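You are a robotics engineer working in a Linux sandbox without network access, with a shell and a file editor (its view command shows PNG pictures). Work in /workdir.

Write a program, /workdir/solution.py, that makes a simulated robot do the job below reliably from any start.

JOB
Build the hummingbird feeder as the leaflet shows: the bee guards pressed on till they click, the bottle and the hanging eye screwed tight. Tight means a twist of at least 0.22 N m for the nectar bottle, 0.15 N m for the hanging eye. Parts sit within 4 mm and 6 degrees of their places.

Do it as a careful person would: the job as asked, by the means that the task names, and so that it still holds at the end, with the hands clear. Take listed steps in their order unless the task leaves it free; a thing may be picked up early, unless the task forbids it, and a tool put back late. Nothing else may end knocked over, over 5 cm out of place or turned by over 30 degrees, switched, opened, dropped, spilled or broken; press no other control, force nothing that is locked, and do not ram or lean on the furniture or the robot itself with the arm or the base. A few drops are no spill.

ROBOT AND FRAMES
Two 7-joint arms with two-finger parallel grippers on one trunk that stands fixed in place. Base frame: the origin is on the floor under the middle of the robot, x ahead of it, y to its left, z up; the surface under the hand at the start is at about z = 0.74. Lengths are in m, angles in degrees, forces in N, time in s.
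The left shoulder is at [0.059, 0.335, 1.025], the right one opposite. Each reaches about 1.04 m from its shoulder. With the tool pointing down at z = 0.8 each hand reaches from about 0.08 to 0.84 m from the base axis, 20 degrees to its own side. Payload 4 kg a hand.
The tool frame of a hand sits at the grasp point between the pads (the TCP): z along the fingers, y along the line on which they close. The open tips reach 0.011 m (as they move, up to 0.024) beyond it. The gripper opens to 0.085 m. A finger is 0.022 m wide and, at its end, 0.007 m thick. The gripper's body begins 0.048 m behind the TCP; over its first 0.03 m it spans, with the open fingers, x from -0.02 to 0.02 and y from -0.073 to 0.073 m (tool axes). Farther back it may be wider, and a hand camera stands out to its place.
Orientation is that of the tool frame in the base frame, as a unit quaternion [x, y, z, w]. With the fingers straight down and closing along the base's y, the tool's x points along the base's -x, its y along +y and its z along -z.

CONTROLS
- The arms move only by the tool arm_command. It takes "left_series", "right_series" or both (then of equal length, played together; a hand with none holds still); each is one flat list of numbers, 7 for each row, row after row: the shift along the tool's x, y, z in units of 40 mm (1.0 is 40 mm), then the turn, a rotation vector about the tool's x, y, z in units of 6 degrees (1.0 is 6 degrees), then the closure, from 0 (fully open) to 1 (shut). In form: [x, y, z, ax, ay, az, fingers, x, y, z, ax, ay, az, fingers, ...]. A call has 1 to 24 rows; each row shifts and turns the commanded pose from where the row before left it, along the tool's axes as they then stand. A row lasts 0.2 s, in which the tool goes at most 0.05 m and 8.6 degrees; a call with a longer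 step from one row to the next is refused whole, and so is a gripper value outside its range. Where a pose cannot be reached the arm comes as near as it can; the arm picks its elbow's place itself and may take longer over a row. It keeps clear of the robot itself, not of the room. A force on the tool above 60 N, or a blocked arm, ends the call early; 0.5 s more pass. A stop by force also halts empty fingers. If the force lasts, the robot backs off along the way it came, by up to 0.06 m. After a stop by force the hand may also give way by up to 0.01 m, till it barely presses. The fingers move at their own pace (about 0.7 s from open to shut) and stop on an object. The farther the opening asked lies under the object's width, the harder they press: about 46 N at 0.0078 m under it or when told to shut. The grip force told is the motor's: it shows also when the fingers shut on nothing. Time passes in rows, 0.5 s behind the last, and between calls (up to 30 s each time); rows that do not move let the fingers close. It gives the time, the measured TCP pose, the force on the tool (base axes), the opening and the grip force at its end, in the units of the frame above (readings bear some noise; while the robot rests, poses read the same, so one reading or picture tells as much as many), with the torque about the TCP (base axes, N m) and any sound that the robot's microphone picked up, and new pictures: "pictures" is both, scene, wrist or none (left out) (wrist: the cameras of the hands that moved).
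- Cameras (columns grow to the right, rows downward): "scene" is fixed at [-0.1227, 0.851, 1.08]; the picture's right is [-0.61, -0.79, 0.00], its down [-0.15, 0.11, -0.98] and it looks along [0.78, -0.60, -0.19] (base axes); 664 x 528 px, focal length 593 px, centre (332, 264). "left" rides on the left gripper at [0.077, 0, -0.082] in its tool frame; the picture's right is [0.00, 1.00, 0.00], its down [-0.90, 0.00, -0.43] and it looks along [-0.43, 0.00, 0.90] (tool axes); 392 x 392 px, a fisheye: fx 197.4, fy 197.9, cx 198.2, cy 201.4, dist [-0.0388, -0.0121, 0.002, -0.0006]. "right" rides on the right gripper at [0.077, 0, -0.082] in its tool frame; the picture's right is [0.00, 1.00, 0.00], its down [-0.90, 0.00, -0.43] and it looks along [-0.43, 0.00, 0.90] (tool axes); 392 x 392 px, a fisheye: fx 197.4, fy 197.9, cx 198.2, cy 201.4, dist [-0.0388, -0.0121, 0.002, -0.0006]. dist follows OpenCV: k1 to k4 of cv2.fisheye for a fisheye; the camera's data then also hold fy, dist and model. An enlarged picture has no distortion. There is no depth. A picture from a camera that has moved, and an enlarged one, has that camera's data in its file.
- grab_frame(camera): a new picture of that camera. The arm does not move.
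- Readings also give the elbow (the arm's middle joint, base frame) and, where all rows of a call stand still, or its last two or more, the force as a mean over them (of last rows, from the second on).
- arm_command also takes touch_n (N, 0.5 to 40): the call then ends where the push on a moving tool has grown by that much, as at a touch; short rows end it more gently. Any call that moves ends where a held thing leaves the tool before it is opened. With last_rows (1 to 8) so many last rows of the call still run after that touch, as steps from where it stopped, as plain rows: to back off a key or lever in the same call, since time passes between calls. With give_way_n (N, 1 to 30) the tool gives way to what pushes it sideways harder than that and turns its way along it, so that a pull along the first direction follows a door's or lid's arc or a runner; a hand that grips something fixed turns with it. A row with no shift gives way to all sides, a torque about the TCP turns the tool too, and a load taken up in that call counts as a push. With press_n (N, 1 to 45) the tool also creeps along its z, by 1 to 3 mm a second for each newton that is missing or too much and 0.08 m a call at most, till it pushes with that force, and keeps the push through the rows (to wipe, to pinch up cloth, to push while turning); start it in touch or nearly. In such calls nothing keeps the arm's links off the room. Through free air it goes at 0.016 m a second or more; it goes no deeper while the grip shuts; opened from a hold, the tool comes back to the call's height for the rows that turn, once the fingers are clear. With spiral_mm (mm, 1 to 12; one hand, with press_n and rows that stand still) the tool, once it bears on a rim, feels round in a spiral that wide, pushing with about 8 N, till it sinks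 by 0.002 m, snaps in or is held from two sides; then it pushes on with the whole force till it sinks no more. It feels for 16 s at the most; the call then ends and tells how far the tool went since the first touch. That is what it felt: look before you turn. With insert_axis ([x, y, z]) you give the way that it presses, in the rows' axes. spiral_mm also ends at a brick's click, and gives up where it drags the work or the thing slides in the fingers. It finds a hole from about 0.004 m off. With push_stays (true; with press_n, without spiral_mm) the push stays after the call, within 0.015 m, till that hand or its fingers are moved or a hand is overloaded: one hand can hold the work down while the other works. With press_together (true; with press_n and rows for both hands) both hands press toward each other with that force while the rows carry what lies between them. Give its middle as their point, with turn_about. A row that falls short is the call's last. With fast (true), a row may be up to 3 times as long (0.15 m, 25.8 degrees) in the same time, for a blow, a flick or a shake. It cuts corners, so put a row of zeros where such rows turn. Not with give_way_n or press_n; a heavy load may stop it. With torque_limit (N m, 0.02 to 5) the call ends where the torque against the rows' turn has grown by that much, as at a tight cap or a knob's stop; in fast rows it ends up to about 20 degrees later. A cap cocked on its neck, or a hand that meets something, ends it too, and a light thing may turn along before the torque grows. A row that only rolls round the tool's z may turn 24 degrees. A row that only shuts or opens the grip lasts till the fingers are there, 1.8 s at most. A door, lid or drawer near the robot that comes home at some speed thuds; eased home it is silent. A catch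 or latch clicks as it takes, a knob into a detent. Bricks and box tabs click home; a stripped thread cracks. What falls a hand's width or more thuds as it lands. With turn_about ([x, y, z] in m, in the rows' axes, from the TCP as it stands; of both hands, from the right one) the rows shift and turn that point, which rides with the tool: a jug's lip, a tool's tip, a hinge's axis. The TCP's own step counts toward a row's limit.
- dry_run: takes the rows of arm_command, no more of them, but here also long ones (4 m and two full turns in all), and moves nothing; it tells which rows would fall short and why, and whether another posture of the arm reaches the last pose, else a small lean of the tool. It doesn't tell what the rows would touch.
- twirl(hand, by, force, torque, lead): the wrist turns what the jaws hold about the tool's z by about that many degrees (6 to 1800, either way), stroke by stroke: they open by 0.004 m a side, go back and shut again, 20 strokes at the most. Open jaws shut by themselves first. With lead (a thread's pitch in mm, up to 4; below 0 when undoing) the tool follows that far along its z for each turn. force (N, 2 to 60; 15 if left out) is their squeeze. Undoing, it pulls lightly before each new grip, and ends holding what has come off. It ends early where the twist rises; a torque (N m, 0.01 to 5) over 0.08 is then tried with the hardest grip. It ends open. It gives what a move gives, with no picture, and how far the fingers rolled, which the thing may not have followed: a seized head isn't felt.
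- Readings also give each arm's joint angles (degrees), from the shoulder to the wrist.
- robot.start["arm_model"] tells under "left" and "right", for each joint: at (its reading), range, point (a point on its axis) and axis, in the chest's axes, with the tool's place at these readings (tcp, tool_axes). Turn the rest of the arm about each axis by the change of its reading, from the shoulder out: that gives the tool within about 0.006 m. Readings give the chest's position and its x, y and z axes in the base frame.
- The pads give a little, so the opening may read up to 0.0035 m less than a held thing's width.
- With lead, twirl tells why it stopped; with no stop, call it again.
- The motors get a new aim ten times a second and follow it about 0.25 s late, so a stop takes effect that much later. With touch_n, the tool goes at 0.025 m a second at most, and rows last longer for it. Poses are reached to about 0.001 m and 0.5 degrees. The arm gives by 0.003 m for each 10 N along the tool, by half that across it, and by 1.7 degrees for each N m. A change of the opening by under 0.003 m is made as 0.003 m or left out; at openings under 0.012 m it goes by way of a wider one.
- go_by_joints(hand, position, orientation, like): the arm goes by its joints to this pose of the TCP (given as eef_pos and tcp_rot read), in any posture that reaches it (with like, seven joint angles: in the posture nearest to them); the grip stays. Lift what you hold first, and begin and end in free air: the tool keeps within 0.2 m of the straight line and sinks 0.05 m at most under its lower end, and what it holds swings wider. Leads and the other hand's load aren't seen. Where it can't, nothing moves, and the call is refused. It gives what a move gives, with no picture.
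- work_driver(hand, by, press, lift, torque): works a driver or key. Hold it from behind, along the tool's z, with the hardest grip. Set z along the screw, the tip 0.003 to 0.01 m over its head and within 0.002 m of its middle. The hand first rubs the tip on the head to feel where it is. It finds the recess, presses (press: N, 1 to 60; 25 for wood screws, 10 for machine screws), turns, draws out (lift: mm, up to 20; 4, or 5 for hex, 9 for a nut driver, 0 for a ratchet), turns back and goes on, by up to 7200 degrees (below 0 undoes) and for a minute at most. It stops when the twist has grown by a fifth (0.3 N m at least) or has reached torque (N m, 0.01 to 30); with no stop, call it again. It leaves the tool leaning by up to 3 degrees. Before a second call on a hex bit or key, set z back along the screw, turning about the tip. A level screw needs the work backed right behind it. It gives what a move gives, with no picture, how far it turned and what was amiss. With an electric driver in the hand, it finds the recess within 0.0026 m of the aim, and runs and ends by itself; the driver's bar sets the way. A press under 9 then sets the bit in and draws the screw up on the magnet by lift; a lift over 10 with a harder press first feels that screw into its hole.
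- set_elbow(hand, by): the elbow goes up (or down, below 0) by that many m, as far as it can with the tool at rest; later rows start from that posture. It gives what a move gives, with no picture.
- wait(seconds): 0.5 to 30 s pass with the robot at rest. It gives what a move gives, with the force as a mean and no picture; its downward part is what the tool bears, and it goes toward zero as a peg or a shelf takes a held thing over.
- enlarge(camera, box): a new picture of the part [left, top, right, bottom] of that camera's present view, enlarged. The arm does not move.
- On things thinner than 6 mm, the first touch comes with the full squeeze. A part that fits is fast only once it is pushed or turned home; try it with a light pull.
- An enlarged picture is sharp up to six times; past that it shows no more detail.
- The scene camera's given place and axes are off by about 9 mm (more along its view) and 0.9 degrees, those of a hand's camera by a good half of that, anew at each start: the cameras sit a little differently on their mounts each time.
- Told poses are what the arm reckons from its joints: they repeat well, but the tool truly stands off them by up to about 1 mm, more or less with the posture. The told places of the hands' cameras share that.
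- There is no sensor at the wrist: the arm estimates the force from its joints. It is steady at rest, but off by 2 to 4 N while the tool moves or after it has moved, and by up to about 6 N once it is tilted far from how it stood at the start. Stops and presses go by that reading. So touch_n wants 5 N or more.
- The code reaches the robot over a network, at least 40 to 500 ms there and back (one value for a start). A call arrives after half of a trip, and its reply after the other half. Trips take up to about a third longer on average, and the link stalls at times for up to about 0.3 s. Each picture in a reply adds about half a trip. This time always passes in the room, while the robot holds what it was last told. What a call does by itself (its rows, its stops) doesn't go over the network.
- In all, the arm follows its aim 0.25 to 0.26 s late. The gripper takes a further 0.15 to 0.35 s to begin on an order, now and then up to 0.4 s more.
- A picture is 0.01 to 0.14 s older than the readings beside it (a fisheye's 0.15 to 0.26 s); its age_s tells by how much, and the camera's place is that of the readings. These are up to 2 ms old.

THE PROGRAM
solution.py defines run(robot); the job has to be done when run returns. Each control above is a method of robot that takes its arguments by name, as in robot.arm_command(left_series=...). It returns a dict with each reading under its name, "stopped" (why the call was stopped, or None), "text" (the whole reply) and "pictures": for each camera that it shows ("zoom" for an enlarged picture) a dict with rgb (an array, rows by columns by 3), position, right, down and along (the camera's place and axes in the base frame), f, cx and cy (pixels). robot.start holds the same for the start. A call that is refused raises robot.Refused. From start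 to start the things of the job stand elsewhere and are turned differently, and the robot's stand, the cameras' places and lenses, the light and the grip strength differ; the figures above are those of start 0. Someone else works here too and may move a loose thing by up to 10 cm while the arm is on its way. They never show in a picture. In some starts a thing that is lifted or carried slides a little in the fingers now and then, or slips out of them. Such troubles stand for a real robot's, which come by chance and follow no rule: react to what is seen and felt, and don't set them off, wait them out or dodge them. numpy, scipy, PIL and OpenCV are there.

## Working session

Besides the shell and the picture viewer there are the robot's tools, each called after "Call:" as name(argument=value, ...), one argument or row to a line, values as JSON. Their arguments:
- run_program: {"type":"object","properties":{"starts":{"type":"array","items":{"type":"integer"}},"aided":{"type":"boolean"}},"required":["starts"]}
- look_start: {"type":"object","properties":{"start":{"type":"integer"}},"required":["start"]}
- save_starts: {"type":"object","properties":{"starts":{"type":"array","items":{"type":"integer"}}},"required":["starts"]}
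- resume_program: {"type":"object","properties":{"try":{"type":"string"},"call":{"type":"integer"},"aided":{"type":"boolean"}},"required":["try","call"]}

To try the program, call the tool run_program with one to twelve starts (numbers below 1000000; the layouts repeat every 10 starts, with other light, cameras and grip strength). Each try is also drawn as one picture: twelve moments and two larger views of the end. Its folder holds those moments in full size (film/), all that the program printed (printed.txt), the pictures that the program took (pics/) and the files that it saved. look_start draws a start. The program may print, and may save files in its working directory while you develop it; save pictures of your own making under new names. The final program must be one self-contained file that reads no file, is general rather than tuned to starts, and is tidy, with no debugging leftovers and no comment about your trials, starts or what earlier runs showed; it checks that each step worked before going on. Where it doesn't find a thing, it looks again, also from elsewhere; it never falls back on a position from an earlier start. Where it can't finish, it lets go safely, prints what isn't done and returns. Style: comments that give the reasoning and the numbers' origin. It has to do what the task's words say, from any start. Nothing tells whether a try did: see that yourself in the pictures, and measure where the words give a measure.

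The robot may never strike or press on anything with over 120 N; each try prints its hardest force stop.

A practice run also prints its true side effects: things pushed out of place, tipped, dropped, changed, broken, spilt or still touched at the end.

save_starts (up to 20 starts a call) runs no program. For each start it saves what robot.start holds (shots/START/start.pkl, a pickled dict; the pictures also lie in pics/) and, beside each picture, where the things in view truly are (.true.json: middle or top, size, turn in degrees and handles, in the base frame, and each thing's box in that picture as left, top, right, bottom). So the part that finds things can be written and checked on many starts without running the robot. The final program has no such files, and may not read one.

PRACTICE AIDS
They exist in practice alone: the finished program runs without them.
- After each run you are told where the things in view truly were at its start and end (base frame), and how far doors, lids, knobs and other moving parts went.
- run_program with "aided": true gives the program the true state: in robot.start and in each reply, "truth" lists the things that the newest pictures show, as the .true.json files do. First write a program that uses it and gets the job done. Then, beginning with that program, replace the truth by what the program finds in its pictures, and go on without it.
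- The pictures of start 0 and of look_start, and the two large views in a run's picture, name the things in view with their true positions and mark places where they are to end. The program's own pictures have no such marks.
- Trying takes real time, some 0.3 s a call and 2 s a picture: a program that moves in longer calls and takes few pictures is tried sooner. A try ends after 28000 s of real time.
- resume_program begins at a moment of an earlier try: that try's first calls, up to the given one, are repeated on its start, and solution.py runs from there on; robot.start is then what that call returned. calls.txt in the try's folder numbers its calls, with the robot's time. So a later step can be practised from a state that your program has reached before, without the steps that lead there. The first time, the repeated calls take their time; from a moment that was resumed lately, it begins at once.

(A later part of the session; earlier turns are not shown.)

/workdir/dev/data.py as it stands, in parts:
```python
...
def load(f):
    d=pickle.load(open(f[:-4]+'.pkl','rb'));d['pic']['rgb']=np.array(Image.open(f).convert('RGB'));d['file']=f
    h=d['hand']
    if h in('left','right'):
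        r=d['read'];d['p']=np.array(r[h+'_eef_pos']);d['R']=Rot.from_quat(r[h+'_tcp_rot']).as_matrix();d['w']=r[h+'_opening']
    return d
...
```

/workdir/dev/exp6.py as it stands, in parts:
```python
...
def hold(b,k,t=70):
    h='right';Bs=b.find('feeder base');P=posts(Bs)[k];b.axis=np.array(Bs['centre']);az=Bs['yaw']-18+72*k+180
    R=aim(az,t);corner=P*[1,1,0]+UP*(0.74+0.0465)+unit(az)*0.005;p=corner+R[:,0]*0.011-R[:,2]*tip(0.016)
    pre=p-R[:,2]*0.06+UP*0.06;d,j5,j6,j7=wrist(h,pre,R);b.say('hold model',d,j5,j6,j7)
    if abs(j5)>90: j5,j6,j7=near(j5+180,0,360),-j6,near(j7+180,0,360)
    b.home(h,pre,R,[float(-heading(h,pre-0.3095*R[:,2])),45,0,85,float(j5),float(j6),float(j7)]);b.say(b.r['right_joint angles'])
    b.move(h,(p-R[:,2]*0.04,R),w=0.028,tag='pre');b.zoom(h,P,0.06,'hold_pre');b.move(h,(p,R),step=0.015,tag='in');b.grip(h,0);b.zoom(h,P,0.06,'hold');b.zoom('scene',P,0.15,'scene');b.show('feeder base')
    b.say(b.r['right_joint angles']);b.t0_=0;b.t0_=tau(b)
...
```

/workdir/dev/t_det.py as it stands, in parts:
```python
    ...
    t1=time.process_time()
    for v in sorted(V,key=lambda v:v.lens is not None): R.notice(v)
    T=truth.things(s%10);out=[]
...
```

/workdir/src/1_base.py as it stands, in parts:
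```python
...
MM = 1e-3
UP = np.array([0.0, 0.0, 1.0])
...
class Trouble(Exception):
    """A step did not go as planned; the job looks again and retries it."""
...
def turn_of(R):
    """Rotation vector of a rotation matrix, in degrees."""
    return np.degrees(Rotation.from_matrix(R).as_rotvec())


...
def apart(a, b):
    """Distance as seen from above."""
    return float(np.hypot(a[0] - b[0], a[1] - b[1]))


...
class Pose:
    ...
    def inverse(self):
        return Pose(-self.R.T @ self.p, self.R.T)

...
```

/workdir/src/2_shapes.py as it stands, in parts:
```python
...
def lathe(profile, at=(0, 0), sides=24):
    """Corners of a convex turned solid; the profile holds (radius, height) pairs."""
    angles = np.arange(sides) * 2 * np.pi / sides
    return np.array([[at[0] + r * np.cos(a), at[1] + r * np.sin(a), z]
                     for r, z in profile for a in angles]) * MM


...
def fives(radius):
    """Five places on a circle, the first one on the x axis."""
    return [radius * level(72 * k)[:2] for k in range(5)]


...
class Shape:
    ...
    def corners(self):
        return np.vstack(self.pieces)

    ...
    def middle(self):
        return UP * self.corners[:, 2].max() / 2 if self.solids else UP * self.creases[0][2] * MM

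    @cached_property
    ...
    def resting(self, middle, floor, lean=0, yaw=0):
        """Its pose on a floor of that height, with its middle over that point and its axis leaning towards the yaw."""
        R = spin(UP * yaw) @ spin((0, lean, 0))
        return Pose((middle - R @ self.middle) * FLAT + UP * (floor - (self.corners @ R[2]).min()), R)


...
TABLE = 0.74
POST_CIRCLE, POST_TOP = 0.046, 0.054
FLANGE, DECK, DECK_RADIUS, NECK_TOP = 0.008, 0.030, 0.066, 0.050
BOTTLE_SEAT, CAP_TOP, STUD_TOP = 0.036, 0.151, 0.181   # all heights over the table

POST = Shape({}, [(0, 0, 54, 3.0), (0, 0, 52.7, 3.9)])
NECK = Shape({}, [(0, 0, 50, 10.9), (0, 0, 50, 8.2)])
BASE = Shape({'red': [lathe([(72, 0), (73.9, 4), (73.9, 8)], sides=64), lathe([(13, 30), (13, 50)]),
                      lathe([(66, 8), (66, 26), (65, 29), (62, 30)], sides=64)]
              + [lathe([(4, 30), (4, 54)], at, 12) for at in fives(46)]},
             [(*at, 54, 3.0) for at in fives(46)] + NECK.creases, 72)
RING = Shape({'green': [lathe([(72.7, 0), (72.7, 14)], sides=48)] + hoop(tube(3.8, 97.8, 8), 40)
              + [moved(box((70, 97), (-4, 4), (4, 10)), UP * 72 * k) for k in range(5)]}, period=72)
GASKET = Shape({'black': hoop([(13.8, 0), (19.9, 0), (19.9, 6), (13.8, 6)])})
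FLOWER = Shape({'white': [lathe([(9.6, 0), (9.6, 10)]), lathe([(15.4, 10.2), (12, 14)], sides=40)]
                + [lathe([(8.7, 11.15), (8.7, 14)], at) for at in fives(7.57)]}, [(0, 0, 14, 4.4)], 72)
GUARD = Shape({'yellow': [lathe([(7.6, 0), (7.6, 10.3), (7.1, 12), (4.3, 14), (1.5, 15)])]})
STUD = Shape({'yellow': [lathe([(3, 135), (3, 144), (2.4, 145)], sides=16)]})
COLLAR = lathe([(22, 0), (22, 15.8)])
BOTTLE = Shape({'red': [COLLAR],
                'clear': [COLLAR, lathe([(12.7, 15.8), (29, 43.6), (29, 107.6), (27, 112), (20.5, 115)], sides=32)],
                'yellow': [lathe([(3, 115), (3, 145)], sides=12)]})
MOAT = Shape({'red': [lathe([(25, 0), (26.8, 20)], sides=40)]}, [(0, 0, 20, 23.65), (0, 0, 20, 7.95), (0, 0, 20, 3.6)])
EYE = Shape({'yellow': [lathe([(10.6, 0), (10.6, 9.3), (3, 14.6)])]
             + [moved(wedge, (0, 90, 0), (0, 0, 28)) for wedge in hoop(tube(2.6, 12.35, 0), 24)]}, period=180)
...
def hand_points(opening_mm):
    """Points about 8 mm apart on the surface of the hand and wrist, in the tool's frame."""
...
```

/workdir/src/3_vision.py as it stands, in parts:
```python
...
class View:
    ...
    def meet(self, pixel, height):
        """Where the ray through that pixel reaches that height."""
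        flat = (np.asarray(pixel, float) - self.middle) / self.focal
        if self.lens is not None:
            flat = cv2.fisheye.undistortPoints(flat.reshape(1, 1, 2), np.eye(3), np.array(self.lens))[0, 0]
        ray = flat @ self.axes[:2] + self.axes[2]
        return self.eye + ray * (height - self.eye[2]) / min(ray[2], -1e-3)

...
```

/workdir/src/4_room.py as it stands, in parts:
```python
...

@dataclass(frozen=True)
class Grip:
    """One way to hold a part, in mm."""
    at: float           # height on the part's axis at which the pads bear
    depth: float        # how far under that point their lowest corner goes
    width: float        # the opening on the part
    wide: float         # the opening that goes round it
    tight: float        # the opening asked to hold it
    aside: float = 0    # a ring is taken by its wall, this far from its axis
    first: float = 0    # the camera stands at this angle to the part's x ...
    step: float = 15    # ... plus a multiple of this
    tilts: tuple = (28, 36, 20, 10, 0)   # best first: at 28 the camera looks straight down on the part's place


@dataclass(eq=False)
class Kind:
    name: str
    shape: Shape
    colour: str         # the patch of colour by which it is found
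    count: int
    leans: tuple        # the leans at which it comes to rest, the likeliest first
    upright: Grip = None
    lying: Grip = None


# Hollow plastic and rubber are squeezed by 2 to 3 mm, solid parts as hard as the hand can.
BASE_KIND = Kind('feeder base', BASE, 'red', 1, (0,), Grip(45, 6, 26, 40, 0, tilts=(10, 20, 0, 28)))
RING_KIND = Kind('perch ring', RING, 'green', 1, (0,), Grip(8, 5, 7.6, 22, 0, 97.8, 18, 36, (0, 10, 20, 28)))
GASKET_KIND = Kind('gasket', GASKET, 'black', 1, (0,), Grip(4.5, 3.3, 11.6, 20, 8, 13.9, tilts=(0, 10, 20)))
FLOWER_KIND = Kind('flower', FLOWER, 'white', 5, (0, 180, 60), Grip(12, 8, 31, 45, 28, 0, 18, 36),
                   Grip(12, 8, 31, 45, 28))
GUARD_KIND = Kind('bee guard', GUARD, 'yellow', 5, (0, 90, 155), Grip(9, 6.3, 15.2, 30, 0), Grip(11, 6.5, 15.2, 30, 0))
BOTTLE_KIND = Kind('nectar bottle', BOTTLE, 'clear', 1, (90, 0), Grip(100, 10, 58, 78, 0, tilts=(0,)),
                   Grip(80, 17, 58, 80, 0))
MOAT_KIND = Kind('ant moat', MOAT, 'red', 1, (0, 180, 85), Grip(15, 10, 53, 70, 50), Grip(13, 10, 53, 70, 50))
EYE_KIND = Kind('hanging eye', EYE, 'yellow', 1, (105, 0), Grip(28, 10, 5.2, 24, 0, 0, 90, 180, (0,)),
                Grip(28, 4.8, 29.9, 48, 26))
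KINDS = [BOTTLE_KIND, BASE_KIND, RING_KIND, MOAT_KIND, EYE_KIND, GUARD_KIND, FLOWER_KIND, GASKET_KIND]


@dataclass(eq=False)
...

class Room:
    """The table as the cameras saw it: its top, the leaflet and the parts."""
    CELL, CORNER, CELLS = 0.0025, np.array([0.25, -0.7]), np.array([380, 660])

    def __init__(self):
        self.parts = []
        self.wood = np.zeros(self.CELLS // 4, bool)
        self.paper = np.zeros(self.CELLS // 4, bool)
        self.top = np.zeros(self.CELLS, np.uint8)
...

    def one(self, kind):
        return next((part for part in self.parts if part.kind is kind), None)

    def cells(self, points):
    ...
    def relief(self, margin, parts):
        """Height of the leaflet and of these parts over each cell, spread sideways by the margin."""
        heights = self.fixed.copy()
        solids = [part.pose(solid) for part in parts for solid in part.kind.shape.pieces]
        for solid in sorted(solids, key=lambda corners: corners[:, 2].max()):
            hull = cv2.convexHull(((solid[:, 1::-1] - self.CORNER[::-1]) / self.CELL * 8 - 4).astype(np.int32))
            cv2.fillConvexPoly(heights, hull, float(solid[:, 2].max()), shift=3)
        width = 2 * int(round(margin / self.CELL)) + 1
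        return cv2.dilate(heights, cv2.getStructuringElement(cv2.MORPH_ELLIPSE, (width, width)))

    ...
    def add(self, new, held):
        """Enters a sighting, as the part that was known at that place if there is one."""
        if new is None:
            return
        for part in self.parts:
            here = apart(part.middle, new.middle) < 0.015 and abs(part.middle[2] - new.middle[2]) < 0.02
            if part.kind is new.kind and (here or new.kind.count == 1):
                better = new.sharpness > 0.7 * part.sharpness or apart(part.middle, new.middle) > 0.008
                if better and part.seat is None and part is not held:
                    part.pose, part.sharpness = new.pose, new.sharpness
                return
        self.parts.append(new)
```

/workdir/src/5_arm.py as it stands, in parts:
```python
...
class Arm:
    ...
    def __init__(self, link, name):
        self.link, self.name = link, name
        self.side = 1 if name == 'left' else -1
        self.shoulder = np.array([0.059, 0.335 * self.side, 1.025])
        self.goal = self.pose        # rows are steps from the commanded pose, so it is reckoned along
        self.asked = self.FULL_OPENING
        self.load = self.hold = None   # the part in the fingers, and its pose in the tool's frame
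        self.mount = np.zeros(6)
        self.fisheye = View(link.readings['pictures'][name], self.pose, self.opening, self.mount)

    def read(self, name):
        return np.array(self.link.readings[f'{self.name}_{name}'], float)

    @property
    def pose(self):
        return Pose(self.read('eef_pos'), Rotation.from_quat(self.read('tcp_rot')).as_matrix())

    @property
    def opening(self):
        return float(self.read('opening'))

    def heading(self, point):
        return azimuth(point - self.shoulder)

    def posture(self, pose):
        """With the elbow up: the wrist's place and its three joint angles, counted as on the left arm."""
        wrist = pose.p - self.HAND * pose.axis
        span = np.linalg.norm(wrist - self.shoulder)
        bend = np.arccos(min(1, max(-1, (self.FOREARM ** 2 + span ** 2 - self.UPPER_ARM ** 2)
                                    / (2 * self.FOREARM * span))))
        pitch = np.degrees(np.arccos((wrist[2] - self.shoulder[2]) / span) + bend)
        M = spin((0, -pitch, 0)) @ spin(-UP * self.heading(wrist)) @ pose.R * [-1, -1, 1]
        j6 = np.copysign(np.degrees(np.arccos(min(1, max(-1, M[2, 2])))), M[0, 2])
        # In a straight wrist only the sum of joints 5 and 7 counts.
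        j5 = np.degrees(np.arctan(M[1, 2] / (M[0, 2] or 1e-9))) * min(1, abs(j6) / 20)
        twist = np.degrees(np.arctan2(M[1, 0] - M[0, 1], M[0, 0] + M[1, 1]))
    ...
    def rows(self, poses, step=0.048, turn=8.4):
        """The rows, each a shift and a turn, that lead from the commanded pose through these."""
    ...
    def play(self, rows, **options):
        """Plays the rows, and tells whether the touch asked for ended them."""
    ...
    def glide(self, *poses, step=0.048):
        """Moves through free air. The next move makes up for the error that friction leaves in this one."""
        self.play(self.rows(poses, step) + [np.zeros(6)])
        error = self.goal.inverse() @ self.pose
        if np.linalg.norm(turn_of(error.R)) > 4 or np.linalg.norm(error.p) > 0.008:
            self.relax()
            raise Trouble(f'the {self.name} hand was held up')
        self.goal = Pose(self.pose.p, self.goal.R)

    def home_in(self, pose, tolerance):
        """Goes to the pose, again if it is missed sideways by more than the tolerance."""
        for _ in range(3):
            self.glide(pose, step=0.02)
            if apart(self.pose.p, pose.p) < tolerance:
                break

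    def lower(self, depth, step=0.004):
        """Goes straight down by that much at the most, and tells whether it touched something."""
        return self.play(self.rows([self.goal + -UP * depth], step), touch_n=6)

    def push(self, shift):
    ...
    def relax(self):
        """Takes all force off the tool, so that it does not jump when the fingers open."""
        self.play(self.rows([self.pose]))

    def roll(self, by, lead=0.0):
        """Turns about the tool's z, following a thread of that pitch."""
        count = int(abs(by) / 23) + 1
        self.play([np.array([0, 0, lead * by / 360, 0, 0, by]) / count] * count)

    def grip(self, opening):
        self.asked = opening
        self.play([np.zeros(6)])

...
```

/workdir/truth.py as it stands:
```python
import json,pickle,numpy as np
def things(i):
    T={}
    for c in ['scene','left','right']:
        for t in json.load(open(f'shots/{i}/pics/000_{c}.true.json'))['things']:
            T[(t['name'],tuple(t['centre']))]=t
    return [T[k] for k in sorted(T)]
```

```bash
cd /workdir; for r in 010_start20 010_start30 009_start0 009_start10 009_start20 009_start30; do echo == $r; grep -n -B9 -A6 "^stand" runs/$r/log.txt | tail -17 | grep -v model | sed -E 's/ e=\[[^]]*\] \[[^]]*\]//; s/T=\[[^]]*\]//' | cut -c1-175; done | head -120; cat dev/t_sh2.py | head -30
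```

```text
== 010_start20
--
87-[99.8] look l p=[0.6367,-0.0557,0.8194] F=[-1.5,-0.4,-1.2]  w=0.0506 gf=0.0 q7=-72.1  
89-[102.2] hover l p=[0.6234,-0.0661,0.7926] F=[-1.1,2.4,-1.1]  w=0.0506 gf=0.2 q7=-106.7  
91-[104.1] down l p=[0.6235,-0.0652,0.7616] F=[-2.4,0.9,-0.3]  w=0.0506 gf=0.0 q7=-108.5  
92-[105.4] grip l p=[0.6234,-0.0653,0.7619] F=[-2.3,0.9,-0.4]  w=0.0371 gf=0.1 q7=-108.5  
93-[107.1] grip l p=[0.6234,-0.0654,0.7619] F=[-2.3,0.8,-0.4]  w=0.0304 gf=20.1 q7=-108.5  
94-   TRUE hanging eye [0.637, -0.055, 0.748] -52.0 105 [0.731, 0.765]
95:stand 48.22621923095923 280
96-[117.5] upright l p=[0.539,0.4359,0.8174] F=[0.2,2.1,-1.0]  w=0.0253 gf=0.0 q7=37.3 stopped in row 15 (left hand): the held thing left the tool; the commanded pose is now t
98-   TRUE hanging eye [0.344, 0.453, 0.469] 7.0 68 [0.444, 0.494]
99-[119.6] lower l p=[0.5395,0.434,0.8199] F=[-0.6,0.8,2.3]  w=0.0243 gf=0.2 q7=37.7 stopped in row 3 (left hand): the force on the tool changed by as much as was asked; the c
100-   TRUE hanging eye [-0.974, 0.883, 0.015] 71.0 82 [-0.008, 0.037]
101-[120.9] grip l p=[0.5394,0.434,0.8185] F=[0.3,0.9,0.1]  w=0.0496 gf=0.1 q7=38.1  
== 010_start30
--
87-[104.7] look l p=[0.6364,-0.0553,0.8203] F=[-1.4,0.9,0.7]  w=0.0505 gf=0.0 q7=-71.7  
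89-[107.3] hover l p=[0.6242,-0.0653,0.7928] F=[-3.1,-0.1,2.3]  w=0.0505 gf=0.1 q7=-105.9  
91-[109.2] down l p=[0.6239,-0.0652,0.7626] F=[-3.5,0.6,2.9]  w=0.0505 gf=0.0 q7=-107.6  
92-[110.6] grip l p=[0.6239,-0.0651,0.7625] F=[-3.6,0.6,3.0]  w=0.0383 gf=0.1 q7=-107.6  
93-[112.0] grip l p=[0.6239,-0.0651,0.7625] F=[-3.6,0.1,3.0]  w=0.0304 gf=17.1 q7=-107.6  
94-   TRUE hanging eye [0.637, -0.055, 0.748] -52.0 105 [0.731, 0.764]
95:stand 48.22621923095923 280
96-[122.6] upright l p=[0.546,0.4346,0.8182] F=[1.7,-0.7,7.6]  w=0.0255 gf=0.5 q7=37.5 stopped in row 15 (left hand): the held thing left the tool; the commanded pose is now t
98-   TRUE hanging eye [0.54, 0.455, 0.82] -170.0 14 [0.794, 0.846]
99-[125.1] lower l p=[0.5463,0.4351,0.8185] F=[-0.6,-0.5,6.5]  w=0.0252 gf=0.9 q7=38.1 stopped in row 3 (left hand): the force on the tool changed by as much as was asked; the
100-   TRUE hanging eye [0.54, 0.456, 0.82] -171.0 14 [0.794, 0.846]
101-[126.4] grip l p=[0.545,0.4347,0.8184] F=[1.0,0.0,2.2]  w=0.0505 gf=0.1 q7=38.9  
== 009_start0
--
166-[216.0] look l p=[0.635,-0.0536,0.8215] F=[-1.5,1.2,-0.1]  w=0.0495 gf=0.0 q7=-86.7  
168-[218.6] hover l p=[0.6219,-0.0637,0.7948] F=[0.2,0.1,0.9]  w=0.0495 gf=0.1 q7=-123.5  
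170-[220.7] down l p=[0.622,-0.0632,0.7639] F=[2.1,0.7,2.3]  w=0.0495 gf=0.0 q7=-125.1  
171-[222.0] grip l p=[0.6219,-0.063,0.7639] F=[2.0,1.0,1.4]  w=0.0375 gf=0.1 q7=-125.1  
172-[223.3] grip l p=[0.6219,-0.0629,0.7642] F=[2.5,1.0,1.5]  w=0.0297 gf=17.1 q7=-125.1  
173-   TRUE hanging eye [0.636, -0.054, 0.748] -60.0 105 [0.73, 0.765]
174:stand 48.107642305593615 100
175-[232.4] upright l p=[0.5467,0.3983,0.7855] F=[-3.7,-1.2,0.5]  w=0.0297 gf=16.6 q7=-86.9  
177-   TRUE hanging eye [0.551, 0.378, 0.774] 15.0 5 [0.75, 0.799]
178-[235.3] lower l p=[0.5465,0.3985,0.7743] F=[-2.5,0.8,1.4]  w=0.0297 gf=17.5 q7=-86.1 stopped in row 5 (left hand): the force on the tool changed by as much as was asked; t
179-   TRUE hanging eye [0.551, 0.378, 0.763] 15.0 4 [0.739, 0.787]
180-[236.6] grip l p=[0.5464,0.3984,0.7743] F=[-2.7,0.9,1.2]  w=0.0504 gf=0.0 q7=-86.1  
== 009_start10
--
206-[294.8] look l p=[0.6374,-0.0544,0.8204] F=[-0.1,-0.4,1.5]  w=0.0496 gf=0.1 q7=-89.0  
208-[297.1] hover l p=[0.624,-0.0644,0.7937] F=[-3.5,-0.1,0.8]  w=0.0496 gf=0.1 q7=-125.6  
210-[298.9] down l p=[0.6243,-0.0647,0.7632] F=[-3.1,-2.0,2.6]  w=0.0496 gf=0.1 q7=-126.9  
211-[300.1] grip l p=[0.6244,-0.0645,0.7629] F=[-3.1,-2.1,2.7]  w=0.0376 gf=0.1 q7=-126.9  
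212-[301.3] grip l p=[0.6243,-0.0646,0.763] F=[-3.1,-2.0,2.8]  w=0.0304 gf=18.7 q7=-126.9  
213-   TRUE hanging eye [0.637, -0.055, 0.748] -52.0 105 [0.731, 0.765]
214:stand 48.107642305593615 100
215-[309.9] upright l p=[0.5475,0.3981,0.7845] F=[-1.1,-1.2,-0.5]  w=0.0304 gf=17.7 q7=-90.1  
217-   TRUE hanging eye [0.551, 0.381, 0.774] 11.0 2 [0.751, 0.797]
218-[312.8] lower l p=[0.5472,0.3979,0.7721] F=[0.8,-1.0,0.5]  w=0.0296 gf=18.1 q7=-89.2 stopped in row 6 (left hand): the force on the tool changed by as much as was asked; t
219-   TRUE hanging eye [0.552, 0.38, 0.763] 9.0 2 [0.74, 0.786]
220-[314.0] grip l p=[0.5473,0.398,0.7723] F=[0.9,-1.0,1.0]  w=0.0504 gf=0.0 q7=-89.2  
== 009_start20
--
166-[214.8] look l p=[0.636,-0.0547,0.8205] F=[-1.2,0.8,-1.0]  w=0.0496 gf=0.1 q7=-87.3  ['stops so far: 1, the hardest at 60 N']
168-[217.3] hover l p=[0.6224,-0.0651,0.7932] F=[-0.9,3.8,-1.4]  w=0.0496 gf=0.0 q7=-123.8  ['stops so far: 1, the hardest at 60 N']
170-[219.2] down l p=[0.6229,-0.0647,0.7626] F=[1.2,3.9,-0.2]  w=0.0496 gf=0.2 q7=-125.7  ['stops so far: 1, the hardest at 60 N']
171-[220.5] grip l p=[0.623,-0.0648,0.7631] F=[1.1,3.8,-0.3]  w=0.0378 gf=0.0 q7=-125.7  ['stops so far: 1, the hardest at 60 N']
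172-[221.8] grip l p=[0.623,-0.0649,0.763] F=[1.1,3.8,-0.3]  w=0.0304 gf=21.2 q7=-125.7  ['stops so far: 1, the hardest at 60 N']
173-   TRUE hanging eye [0.637, -0.055, 0.748] -53.0 105 [0.731, 0.765]
174:stand 48.107642305593615 100
175-[230.8] upright l p=[0.5485,0.3988,0.7845] F=[-2.9,0.0,1.6]  w=0.0304 gf=20.7 q7=-87.2  ['stops so far: 1, the hardest at 60 N']
177-   TRUE hanging eye [0.551, 0.379, 0.771] 12.0 2 [0.748, 0.795]
178-[233.5] lower l p=[0.548,0.3976,0.7749] F=[-3.3,-0.4,-0.8]  w=0.0294 gf=18.2 q7=-86.6 stopped in row 5 (left hand): the force on the tool changed by as much as was asked; 
179-   TRUE hanging eye [0.552, 0.378, 0.764] 11.0 1 [0.741, 0.787]
180-[234.9] grip l p=[0.5471,0.3983,0.7752] F=[-3.3,-0.6,-1.0]  w=0.0496 gf=0.1 q7=-86.5  ['stops so far: 1, the hardest at 60 N']
== 009_start30
--
139-[154.4] look l p=[0.7119,0.249,0.9601] F=[0.4,-0.9,1.8]  w=0.0505 gf=0.2 q7=175.7  ['left hand out of reach, approached as far as the arm can: row 1 (row 1: joint 7 at its
141-[156.0] hover l p=[0.7068,0.2318,0.949] F=[0.6,-1.9,0.8]  w=0.0505 gf=0.1 q7=175.2  ['left hand out of reach, approached as far as the arm can: row 2 (row 2: joint 7 at it
143-[158.4] down l p=[0.705,0.23,0.9478] F=[0.9,-0.6,1.1]  w=0.0505 gf=0.0 q7=175.2  ['left hand out of reach, approached as far as the arm can: row 1 (row 1: joint 7 at its e
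144-[159.7] grip l p=[0.705,0.23,0.9478] F=[0.9,-0.6,1.1]  w=0.0383 gf=0.1 q7=175.2  
145-[161.0] grip l p=[0.705,0.23,0.9478] F=[0.9,-0.6,1.1]  w=0.0264 gf=0.0 q7=175.2  
146-   TRUE hanging eye [0.636, -0.055, 0.748] -54.0 105 [0.73, 0.765]
147:stand 48.107642305593615 100
148-[167.3] upright l p=[0.4722,0.1784,0.9095] F=[-1.4,-3.8,2.9]  w=0.0264 gf=0.1 q7=40.8  ['left hand out of reach, approached as far as the arm can: row 15 (row 15: joint 4 
150-   TRUE hanging eye [0.636, -0.055, 0.748] -54.0 105 [0.73, 0.765]
151-[170.2] lower l p=[0.4757,0.1821,0.9063] F=[-3.8,0.4,-1.4]  w=0.0264 gf=0.0 q7=42.1 stopped in row 4 (left hand): the force on the tool changed by as much as was asked; th
152-   TRUE hanging eye [0.636, -0.055, 0.748] -54.0 105 [0.73, 0.765]
153-[171.6] grip l p=[0.4757,0.1821,0.9063] F=[-3.8,0.3,-1.4]  w=0.0505 gf=0.2 q7=42.1  
from t_sh import *
def rest(S,t,yaw,lean,mid):
    R=spin(UP*yaw)@spin([0,lean,0]);z=-min((s@R.T)[:,2].min() for L in S.solids.values() for s in L)
    return Pose((np.array(t['centre'])-R[:,2]*mid)*FLAT+UP*(0.74+z),R)
def eye(P): return Shape({'yellow':[lathe([(P['rn'],0),(P['rn'],P['zn']),(3,P['zc'])])]+[Pose(UP*P['zr']*MM,spin([0,90,0]))(w) for w in hoop(tube(P['rt'],P['rm'],0),24)]},[],180)
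def bottle(P): return Shape({'red':[lathe([(P['rc'],0),(P['rc'],P['zc'])])],'clear':[lathe([(P['rc'],0),(P['rc'],P['zc'])]),lathe([(P['rn'],P['zc']),(29,P['zs']),(29,P['zb']),(27,P['zb']+5),(P['rt'],P['zt'])],sides=32)],'yellow':[lathe([(3,115),(3,P['ze']-2),(2,P['ze'])],sides=12)]})
def post(P): return Shape({},[(0,0,54,P['r'])])
def neck(P): return Shape({},[(0,0,50,P['ro']),(0,0,50,P['ri'])])
def ring(P): return Shape({'green':[lathe([(P['bo'],0),(P['bo'],14)],sides=48)]+hoop(tube(P['rt'],P['rm'],P['zt']),40)+[Pose(np.zeros(3),spin(UP*72*k))(box((70,97),(-P['sw'],P['sw']),(P['s0'],P['s1']))) for k in range(5)]},[],72)
def moat(P): return Shape({'red':[lathe([(P['r0'],0),(P['r1'],20)],sides=40)]},[(0,0,20,P['ri']),(0,0,20,P['rb']),(0,0,20,P['rh'])])
if __name__=='__main__':
    ims=[]
    ims+=go(gasket,dict(ri=13.5,ro=20),['ri','ro'],[views('top gasket'),views('gasket_hover')],'gasket',up)
    ims+=go(moat,dict(r0=27,r1=27,ri=23.6,rb=8,rh=3.7,zb=20),['r0','r1','ri','rb','rh'],[views('top ant moat'),views('ant moat_hover',['009*','010*'])],'ant moat',up,rounds=(4,3,2,2))
    P=dict(rn=11,zn=11,zc=15,zr=28.5,rt=3,rm=13.25);S=eye(P)
    ims+=go(eye,P,list(P),[views('top hanging eye'),views('eye_look',['00*','010*']),views('eye_hover',['009*','010*'])],'hanging eye',lambda t:rest(S,t,t['yaw']-90,105,0.0225),dof=[.02,.02,0.004,2,2,10])
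    P=dict(rc=21,zc=15,rn=17,zs=42,zb=104,rt=22,zt=113,ze=145);S=bottle(P)
    ims+=go(bottle,P,list(P),[views('top nectar bottle'),views('nectar bottle_hover',['009*','010*'])],'nectar bottle',lambda t:rest(S,t,t['yaw']+180,90,0.0725),dof=[.02,.02,0.003,0,0,10],minsup=0.1)
    ims+=go(neck,dict(ro=11,ri=8.3),['ro','ri'],[views('gasket_on')],'feeder base',up,rounds=(4,3,2,2))
    sheet(ims,5,w=392)
```

```bash
cd /workdir; mkdir -p bak; cp -r src bak/src_a; python - <<'E'
import re
def sub(f,a,b):
    s=open(f).read(); assert s.count(a)==1,(f,a,s.count(a)); open(f,'w').write(s.replace(a,b))
f='src/2_shapes.py'
sub(f,'''POST_CIRCLE, POST_TOP = 0.046, 0.054
FLANGE, DECK, DECK_RADIUS, NECK_TOP = 0.008, 0.030, 0.066, 0.050
BOTTLE_SEAT, CAP_TOP, STUD_TOP = 0.036, 0.151, 0.181   # all heights over the table

POST = Shape({}, [(0, 0, 54, 3.0), (0, 0, 52.7, 3.9)])
NECK = Shape({}, [(0, 0, 50, 10.9), (0, 0, 50, 8.2)])
''','''DECK, DECK_RADIUS, POST_CIRCLE, RING_RADIUS = 0.030, 0.066, 0.046, 0.102

# What the parts go over, with heights counted from the table.
POST = Shape({}, [(0, 0, 54, 3.0), (0, 0, 52.7, 3.9)])
NECK = Shape({}, [(0, 0, 50, 10.9), (0, 0, 50, 8.2)])
STUD = Shape({'yellow': [lathe([(3, 171), (3, 180), (2.4, 181)], sides=16)]})
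POSTS = Shape({}, [(*at, 54, 3.0) for at in fives(46)] + NECK.creases, 72)

''')
sub(f,'''             [(*at, 54, 3.0) for at in fives(46)] + NECK.creases, 72)
RING''','''             POSTS.creases, 72)
RING''')
sub(f,'''STUD = Shape({'yellow': [lathe([(3, 135), (3, 144), (2.4, 145)], sides=16)]})
''','''CAP = Shape({'red': [lathe([(18.8, 115)], sides=32)]})   # all that shows clearly of a standing bottle
''')
sub(f,'''        return UP * self.corners[:, 2].max() / 2 if self.solids else UP * self.creases[0][2] * MM
''','''        heights = self.corners[:, 2] if self.solids else np.array(self.creases)[:, 2] * MM
        return UP * (heights.min() + heights.max()) / 2
''')
f='src/4_room.py'
s=open(f).read()
a=s.index('@dataclass(eq=False)\nclass Kind');b=s.index('class Room:')
s=s[:a]+'''@dataclass(frozen=True)
class Fitting:
    """How a part goes on the feeder, in mm; the heights are those of its foot over the table."""
    spigot: Shape       # what it goes over
    top: float          # the top of that
    entered: float      # under this height it has gone over it, and does not stand on its rim
    seat: float
    clear: float        # it is measured at this height ...
    short: float        # ... and this far short of its place, so that the camera sees both
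    release: float      # the opening that lets go of it without touching its neighbours


@dataclass(eq=False)
class Kind:
    name: str
    shape: Shape
    colour: str         # the patch of colour by which it is found
    count: int
    leans: tuple        # the leans at which it comes to rest, the likeliest first
    fitting: Fitting = None
    upright: Grip = None
    lying: Grip = None
    anchor: Grip = None   # holds the whole feeder by it, from the side

    def face(self, pose):
        """What can be seen of it from above at that pose."""
        return CAP if self.shape is BOTTLE and pose.lean < 20 else self.shape


# Hollow plastic and rubber are squeezed by 2 to 3 mm, solid parts as hard as the hand can.
BASE_KIND = Kind('feeder base', BASE, 'red', 1, (0,))
RING_KIND = Kind('perch ring', RING, 'green', 1, (0,), Fitting(POSTS, 30, 12, 8, 62, 0, 20),
                 Grip(8, 5, 7.6, 22, 0, 97.8, 18, 36, (0, 10, 20, 28)))
GASKET_KIND = Kind('gasket', GASKET, 'black', 1, (0,), Fitting(NECK, 50, 56, 30, 64, 30, 18),
                   Grip(4.5, 3.3, 11.6, 20, 8, 13.9, tilts=(0, 10, 20, 28)))
FLOWER_KIND = Kind('flower', FLOWER, 'white', 5, (0, 180, 60), Fitting(POST, 54, 34, 30, 63, 22, 38),
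                   Grip(12, 8, 31, 45, 28, 0, 18, 36), Grip(12, 8, 31, 45, 28))
GUARD_KIND = Kind('bee guard', GUARD, 'yellow', 5, (0, 90, 155), Fitting(POST, 54, 48.5, 44.5, 63, 22, 25),
                  Grip(9, 6.3, 15.2, 30, 0), Grip(11, 6.5, 15.2, 30, 0), Grip(6.2, 4.2, 15.2, 28, 0, tilts=(70, 60)))
BOTTLE_KIND = Kind('nectar bottle', BOTTLE, 'clear', 1, (90, 0), Fitting(NECK, 50, 46, 36, 70, 50, 72),
                   Grip(100, 10, 58, 78, 0, tilts=(0,)), Grip(80, 17, 58, 80, 0), Grip(48, 4.4, 58, 78, 0, tilts=(80, 70)))
MOAT_KIND = Kind('ant moat', MOAT, 'red', 1, (0, 180, 85), Fitting(STUD, 181, 155, 151, 190, 40, 70),
                 Grip(15, 10, 53, 70, 50), Grip(13, 10, 53, 70, 50))
EYE_KIND = Kind('hanging eye', EYE, 'yellow', 1, (105, 0), Fitting(STUD, 181, 177, 171, 190, 20, 42),
                Grip(28, 10, 5.2, 24, 0, 0, 90, 180, (0,)), Grip(28, 4.8, 29.9, 48, 26))
KINDS = [BOTTLE_KIND, BASE_KIND, RING_KIND, MOAT_KIND, EYE_KIND, GUARD_KIND, FLOWER_KIND, GASKET_KIND]


@dataclass(eq=False)
class Part:
    kind: Kind
    pose: Pose
    sharpness: float = 0   # pixels per metre in the picture that gave its pose
    seat: Pose = None      # its pose on the base, once it is there
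    wound: float = 0       # how far it has been screwed on
    done: bool = False     # checked, and clicked or tight if it has to be

    @property
    def middle(self):
        return self.pose(self.kind.shape.middle)

    @property
    def points(self):
        return self.pose(self.kind.shape.corners)

    @property
    def floor(self):
        return self.points[:, 2].min()


def identify(view, kind, pixel, floor, reach, best=Fit(None)):
    """Fits that kind of part round that pixel, in whichever of its resting poses suits best."""
    shape = kind.shape
    for lean in kind.leans:
        if best.support > 0.75:
            break
        guess = shape.resting(view.meet(pixel, shape.resting(UP, floor, lean)(shape.middle)[2]), floor, lean)
        if lean % 180:
            turns = np.arange(0, 360, 15)
        else:
            turns = np.arange(-0.5, 0.5, 1 / 12) * shape.period if shape.period else (0,)
        found = fit(view, kind.face(guess), guess, reach, turns)
        if found.support > best.support + 0.08:   # an unlikelier pose has to be clearly better
            best = found
    return best


'''+s[b:]
open(f,'w').write(s)
sub(f,'''    def one(self, kind):
        return next((part for part in self.parts if part.kind is kind), None)
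''','''    def mounted(self, *kinds):
        return [part for part in self.parts if part.seat is not None and part.kind in kinds]

    def one(self, kind):
        """The best-seen part of that kind, if there is any."""
        found = [part for part in self.parts if part.kind is kind]
        return max(found, key=lambda part: (part.seat is not None, part.sharpness), default=None)
''')
sub(f,"float(solid[:, 2].max()), shift=3)","float(solid[:, 2].max()) + 2 * MM, shift=3)")
sub(f,'''        if new is None:
            return
        for part in self.parts:
            here = apart(part.middle, new.middle) < 0.015 and abs(part.middle[2] - new.middle[2]) < 0.02
            if part.kind is new.kind and (here or new.kind.count == 1):
''','''        if new is None or len(self.mounted(new.kind)) == new.kind.count:
            return
        for part in self.parts:
            near = max(0.015, 0.6 * new.kind.shape.radius)
            if part.kind is new.kind and apart(part.middle, new.middle) < near:
''')
f='src/5_arm.py'
sub(f,'''        error = self.goal.inverse() @ self.pose
        if np.linalg.norm(turn_of(error.R)) > 4 or np.linalg.norm(error.p) > 0.008:
            self.relax()
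            raise Trouble(f'the {self.name} hand was held up')
        self.goal = Pose(self.pose.p, self.goal.R)

    def home_in(self, pose, tolerance):
        """Goes to the pose, again if it is missed sideways by more than the tolerance."""
        for _ in range(3):
            self.glide(pose, step=0.02)
            if apart(self.pose.p, pose.p) < tolerance:
                break

    def lower(self, depth, step=0.004):
        """Goes straight down by that much at the most, and tells whether it touched something."""
        return self.play(self.rows([self.goal + -UP * depth], step), touch_n=6)
''','''        if not self.goal.near(self.pose, 0.008, 4):
            self.relax()
            raise Trouble(f'the {self.name} hand was held up')
        self.goal = self.pose

    def feel(self, shift, enough, step=0.005):
        """Goes by the shift until it touches something, and tells whether it got that far at least.

        The force estimate is off by up to 4 N on the move, so a touch that comes too early is tried twice.
        """
        start, end = self.pose, self.goal + shift
        for _ in range(2):
            self.play(self.rows([end], step), touch_n=6)
            if (self.pose.p - start.p) @ shift > enough * np.linalg.norm(shift):
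                return True
        return False
''')
sub(f,'''    def roll(self, by, lead=0.0):
        """Turns about the tool's z, following a thread of that pitch."""
        count = int(abs(by) / 23) + 1
''','''    def roll(self, by, lead=0.0, rate=23):
        """Turns about the tool's z, by so much a row at the most, following a thread of that pitch."""
        count = int(abs(by) / rate) + 1
''')
sub(f,'''        self.load = self.hold = None   # the part in the fingers, and its pose in the tool's frame
''','''        self.load = self.hold = None   # the part in the fingers, and its pose in the tool's frame
        self.grasp = None              # how the fingers are set round a part, until they are clear of it again
''')
sub(f,'''    def heading(self, point):''','''    @property
    def twist(self):
        """The angle of the last joint."""
        return self.read('joint angles')[6]

    def holds(self, grip):
        """Whether the fingers press on something that wide; the pads give by up to 3.5 mm."""
        return self.read('finger_force') > 4 and -4 < self.opening / MM - grip.width < 3

    def cloud(self):
        """Points on the hand and on its load, in the tool's frame."""
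        points = hand_points(round(max(self.opening, self.asked) / MM))
        return np.vstack([points, self.hold(self.load.kind.shape.corners)]) if self.load else points

    def heading(self, point):''')
f='src/1_base.py'
sub(f,'''    @property
    def axis(self):''','''    def near(self, other, distance, angle):
        return np.linalg.norm(self.p - other.p) < distance and np.linalg.norm(turn_of(self.R.T @ other.R)) < angle

    @property
    def axis(self):''')
E
python - <<'E'
import numpy as np
for u in (-0.33,0.33):
    for v in (-0.1,-0.75):
        half=0.38
        P=np.array([[u-half,v],[u+half,v],[u,v-half],[u,v+half]])
        r=np.linalg.norm(P,axis=1)+1e-9;t=np.arctan(r);td=t*(1-0.0388*t**2-0.0121*t**4+0.002*t**6-0.0006*t**8)
        Q=P*(td/r)[:,None]*[197.4,197.9]+[198.2,201.4]
        print([int(round(x)) for x in [Q[0,0],Q[2,1],Q[1,0],Q[3,1]]])
E
sed -i 's/    for v in sorted(V,key=lambda v:v.lens is not None): R.notice(v)/    for v in sorted(V,key=lambda v:v.lens is not None): R.notice(v)/' dev/t_det.py; python dev/t_det.py 41 42 43 44 45 46 47 48 49
```

```text
[79, 116, 208, 253]
[93, 43, 207, 134]
[188, 116, 318, 253]
[190, 43, 304, 134]
41 16 ['left', 'right'] 0.5 3.0 bas4/1 bot5/90,0 eye3/105,3 flo2/0 flo2/0 flo3/0 flo4/0 flo5/-1 gas2 gua2 gua2 gua3 gua4 gua6 moa2 rin4/0
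42 17 ['left', 'right'] 0.4 3.5 bas2/-0 bot0/90,-0 eye2/105,1 flo1/-0 flo2/-0 flo2/1 flo4/-0 flo4/-3 flo46/-22 gas1 gua1 gua1 gua3 gua3 gua3 moa3 rin2/-0
43 16 ['left', 'right'] 0.4 2.8 bas4/-0 bot5/90,1 eye2/105,3 flo1/1 flo2/1 flo2/2 flo3/1 flo5/1 gas1 gua1 gua2 gua2 gua3 gua3 moa6 rin2/0
44 16 ['left', 'right'] 0.4 3.2 bas3/-1 bot2/90,0 eye6/105,4 flo1/1 flo3/-0 flo3/1 flo4/1 flo5/0 gas1 gua1 gua2 gua3 gua3 gua5 moa4 rin4/0
45 16 ['left', 'right'] 0.4 4.7 bas1/1 bot2/90,0 eye4/105,-7 flo1/-0 flo1/-2 flo1/1 flo2/1 flo2/2 gas1 gua1 gua1/90,179 gua2 gua2 gua3 moa2 rin2/0
46 16 ['left', 'right'] 0.4 4.0 bas1/-0 bot1/90,0 eye5/105,3 flo3/-1 flo3/-1 flo3/0 flo3/0 flo4/-0 gas1 gua1 gua2 gua3 gua3 gua4 moa3 rin3/-0
47 16 ['left', 'right'] 0.4 4.3 bas2/0 bot1/90,0 eye2/105,3 flo1/1 flo2/-0 flo2/1 flo4/-0 flo4/2 gas1 gua1 gua1 gua2 gua2 gua3 moa2 rin3/-0
48 13 ['right'] 0.2 1.0 bas3/-4 bot3/90,1 eye1/105,-1 flo1/-1 flo1/-2 flo2/-1 flo2/0 gua0 gua1 gua1 gua1 gua2 moa1
49 13 ['right'] 0.2 1.4 bas4/26 bot4/90,1 eye3/105,3 flo1/1 flo2/-0 flo2/-1 flo2/2 gua0 gua2 gua3 gua3 gua5 moa4
```

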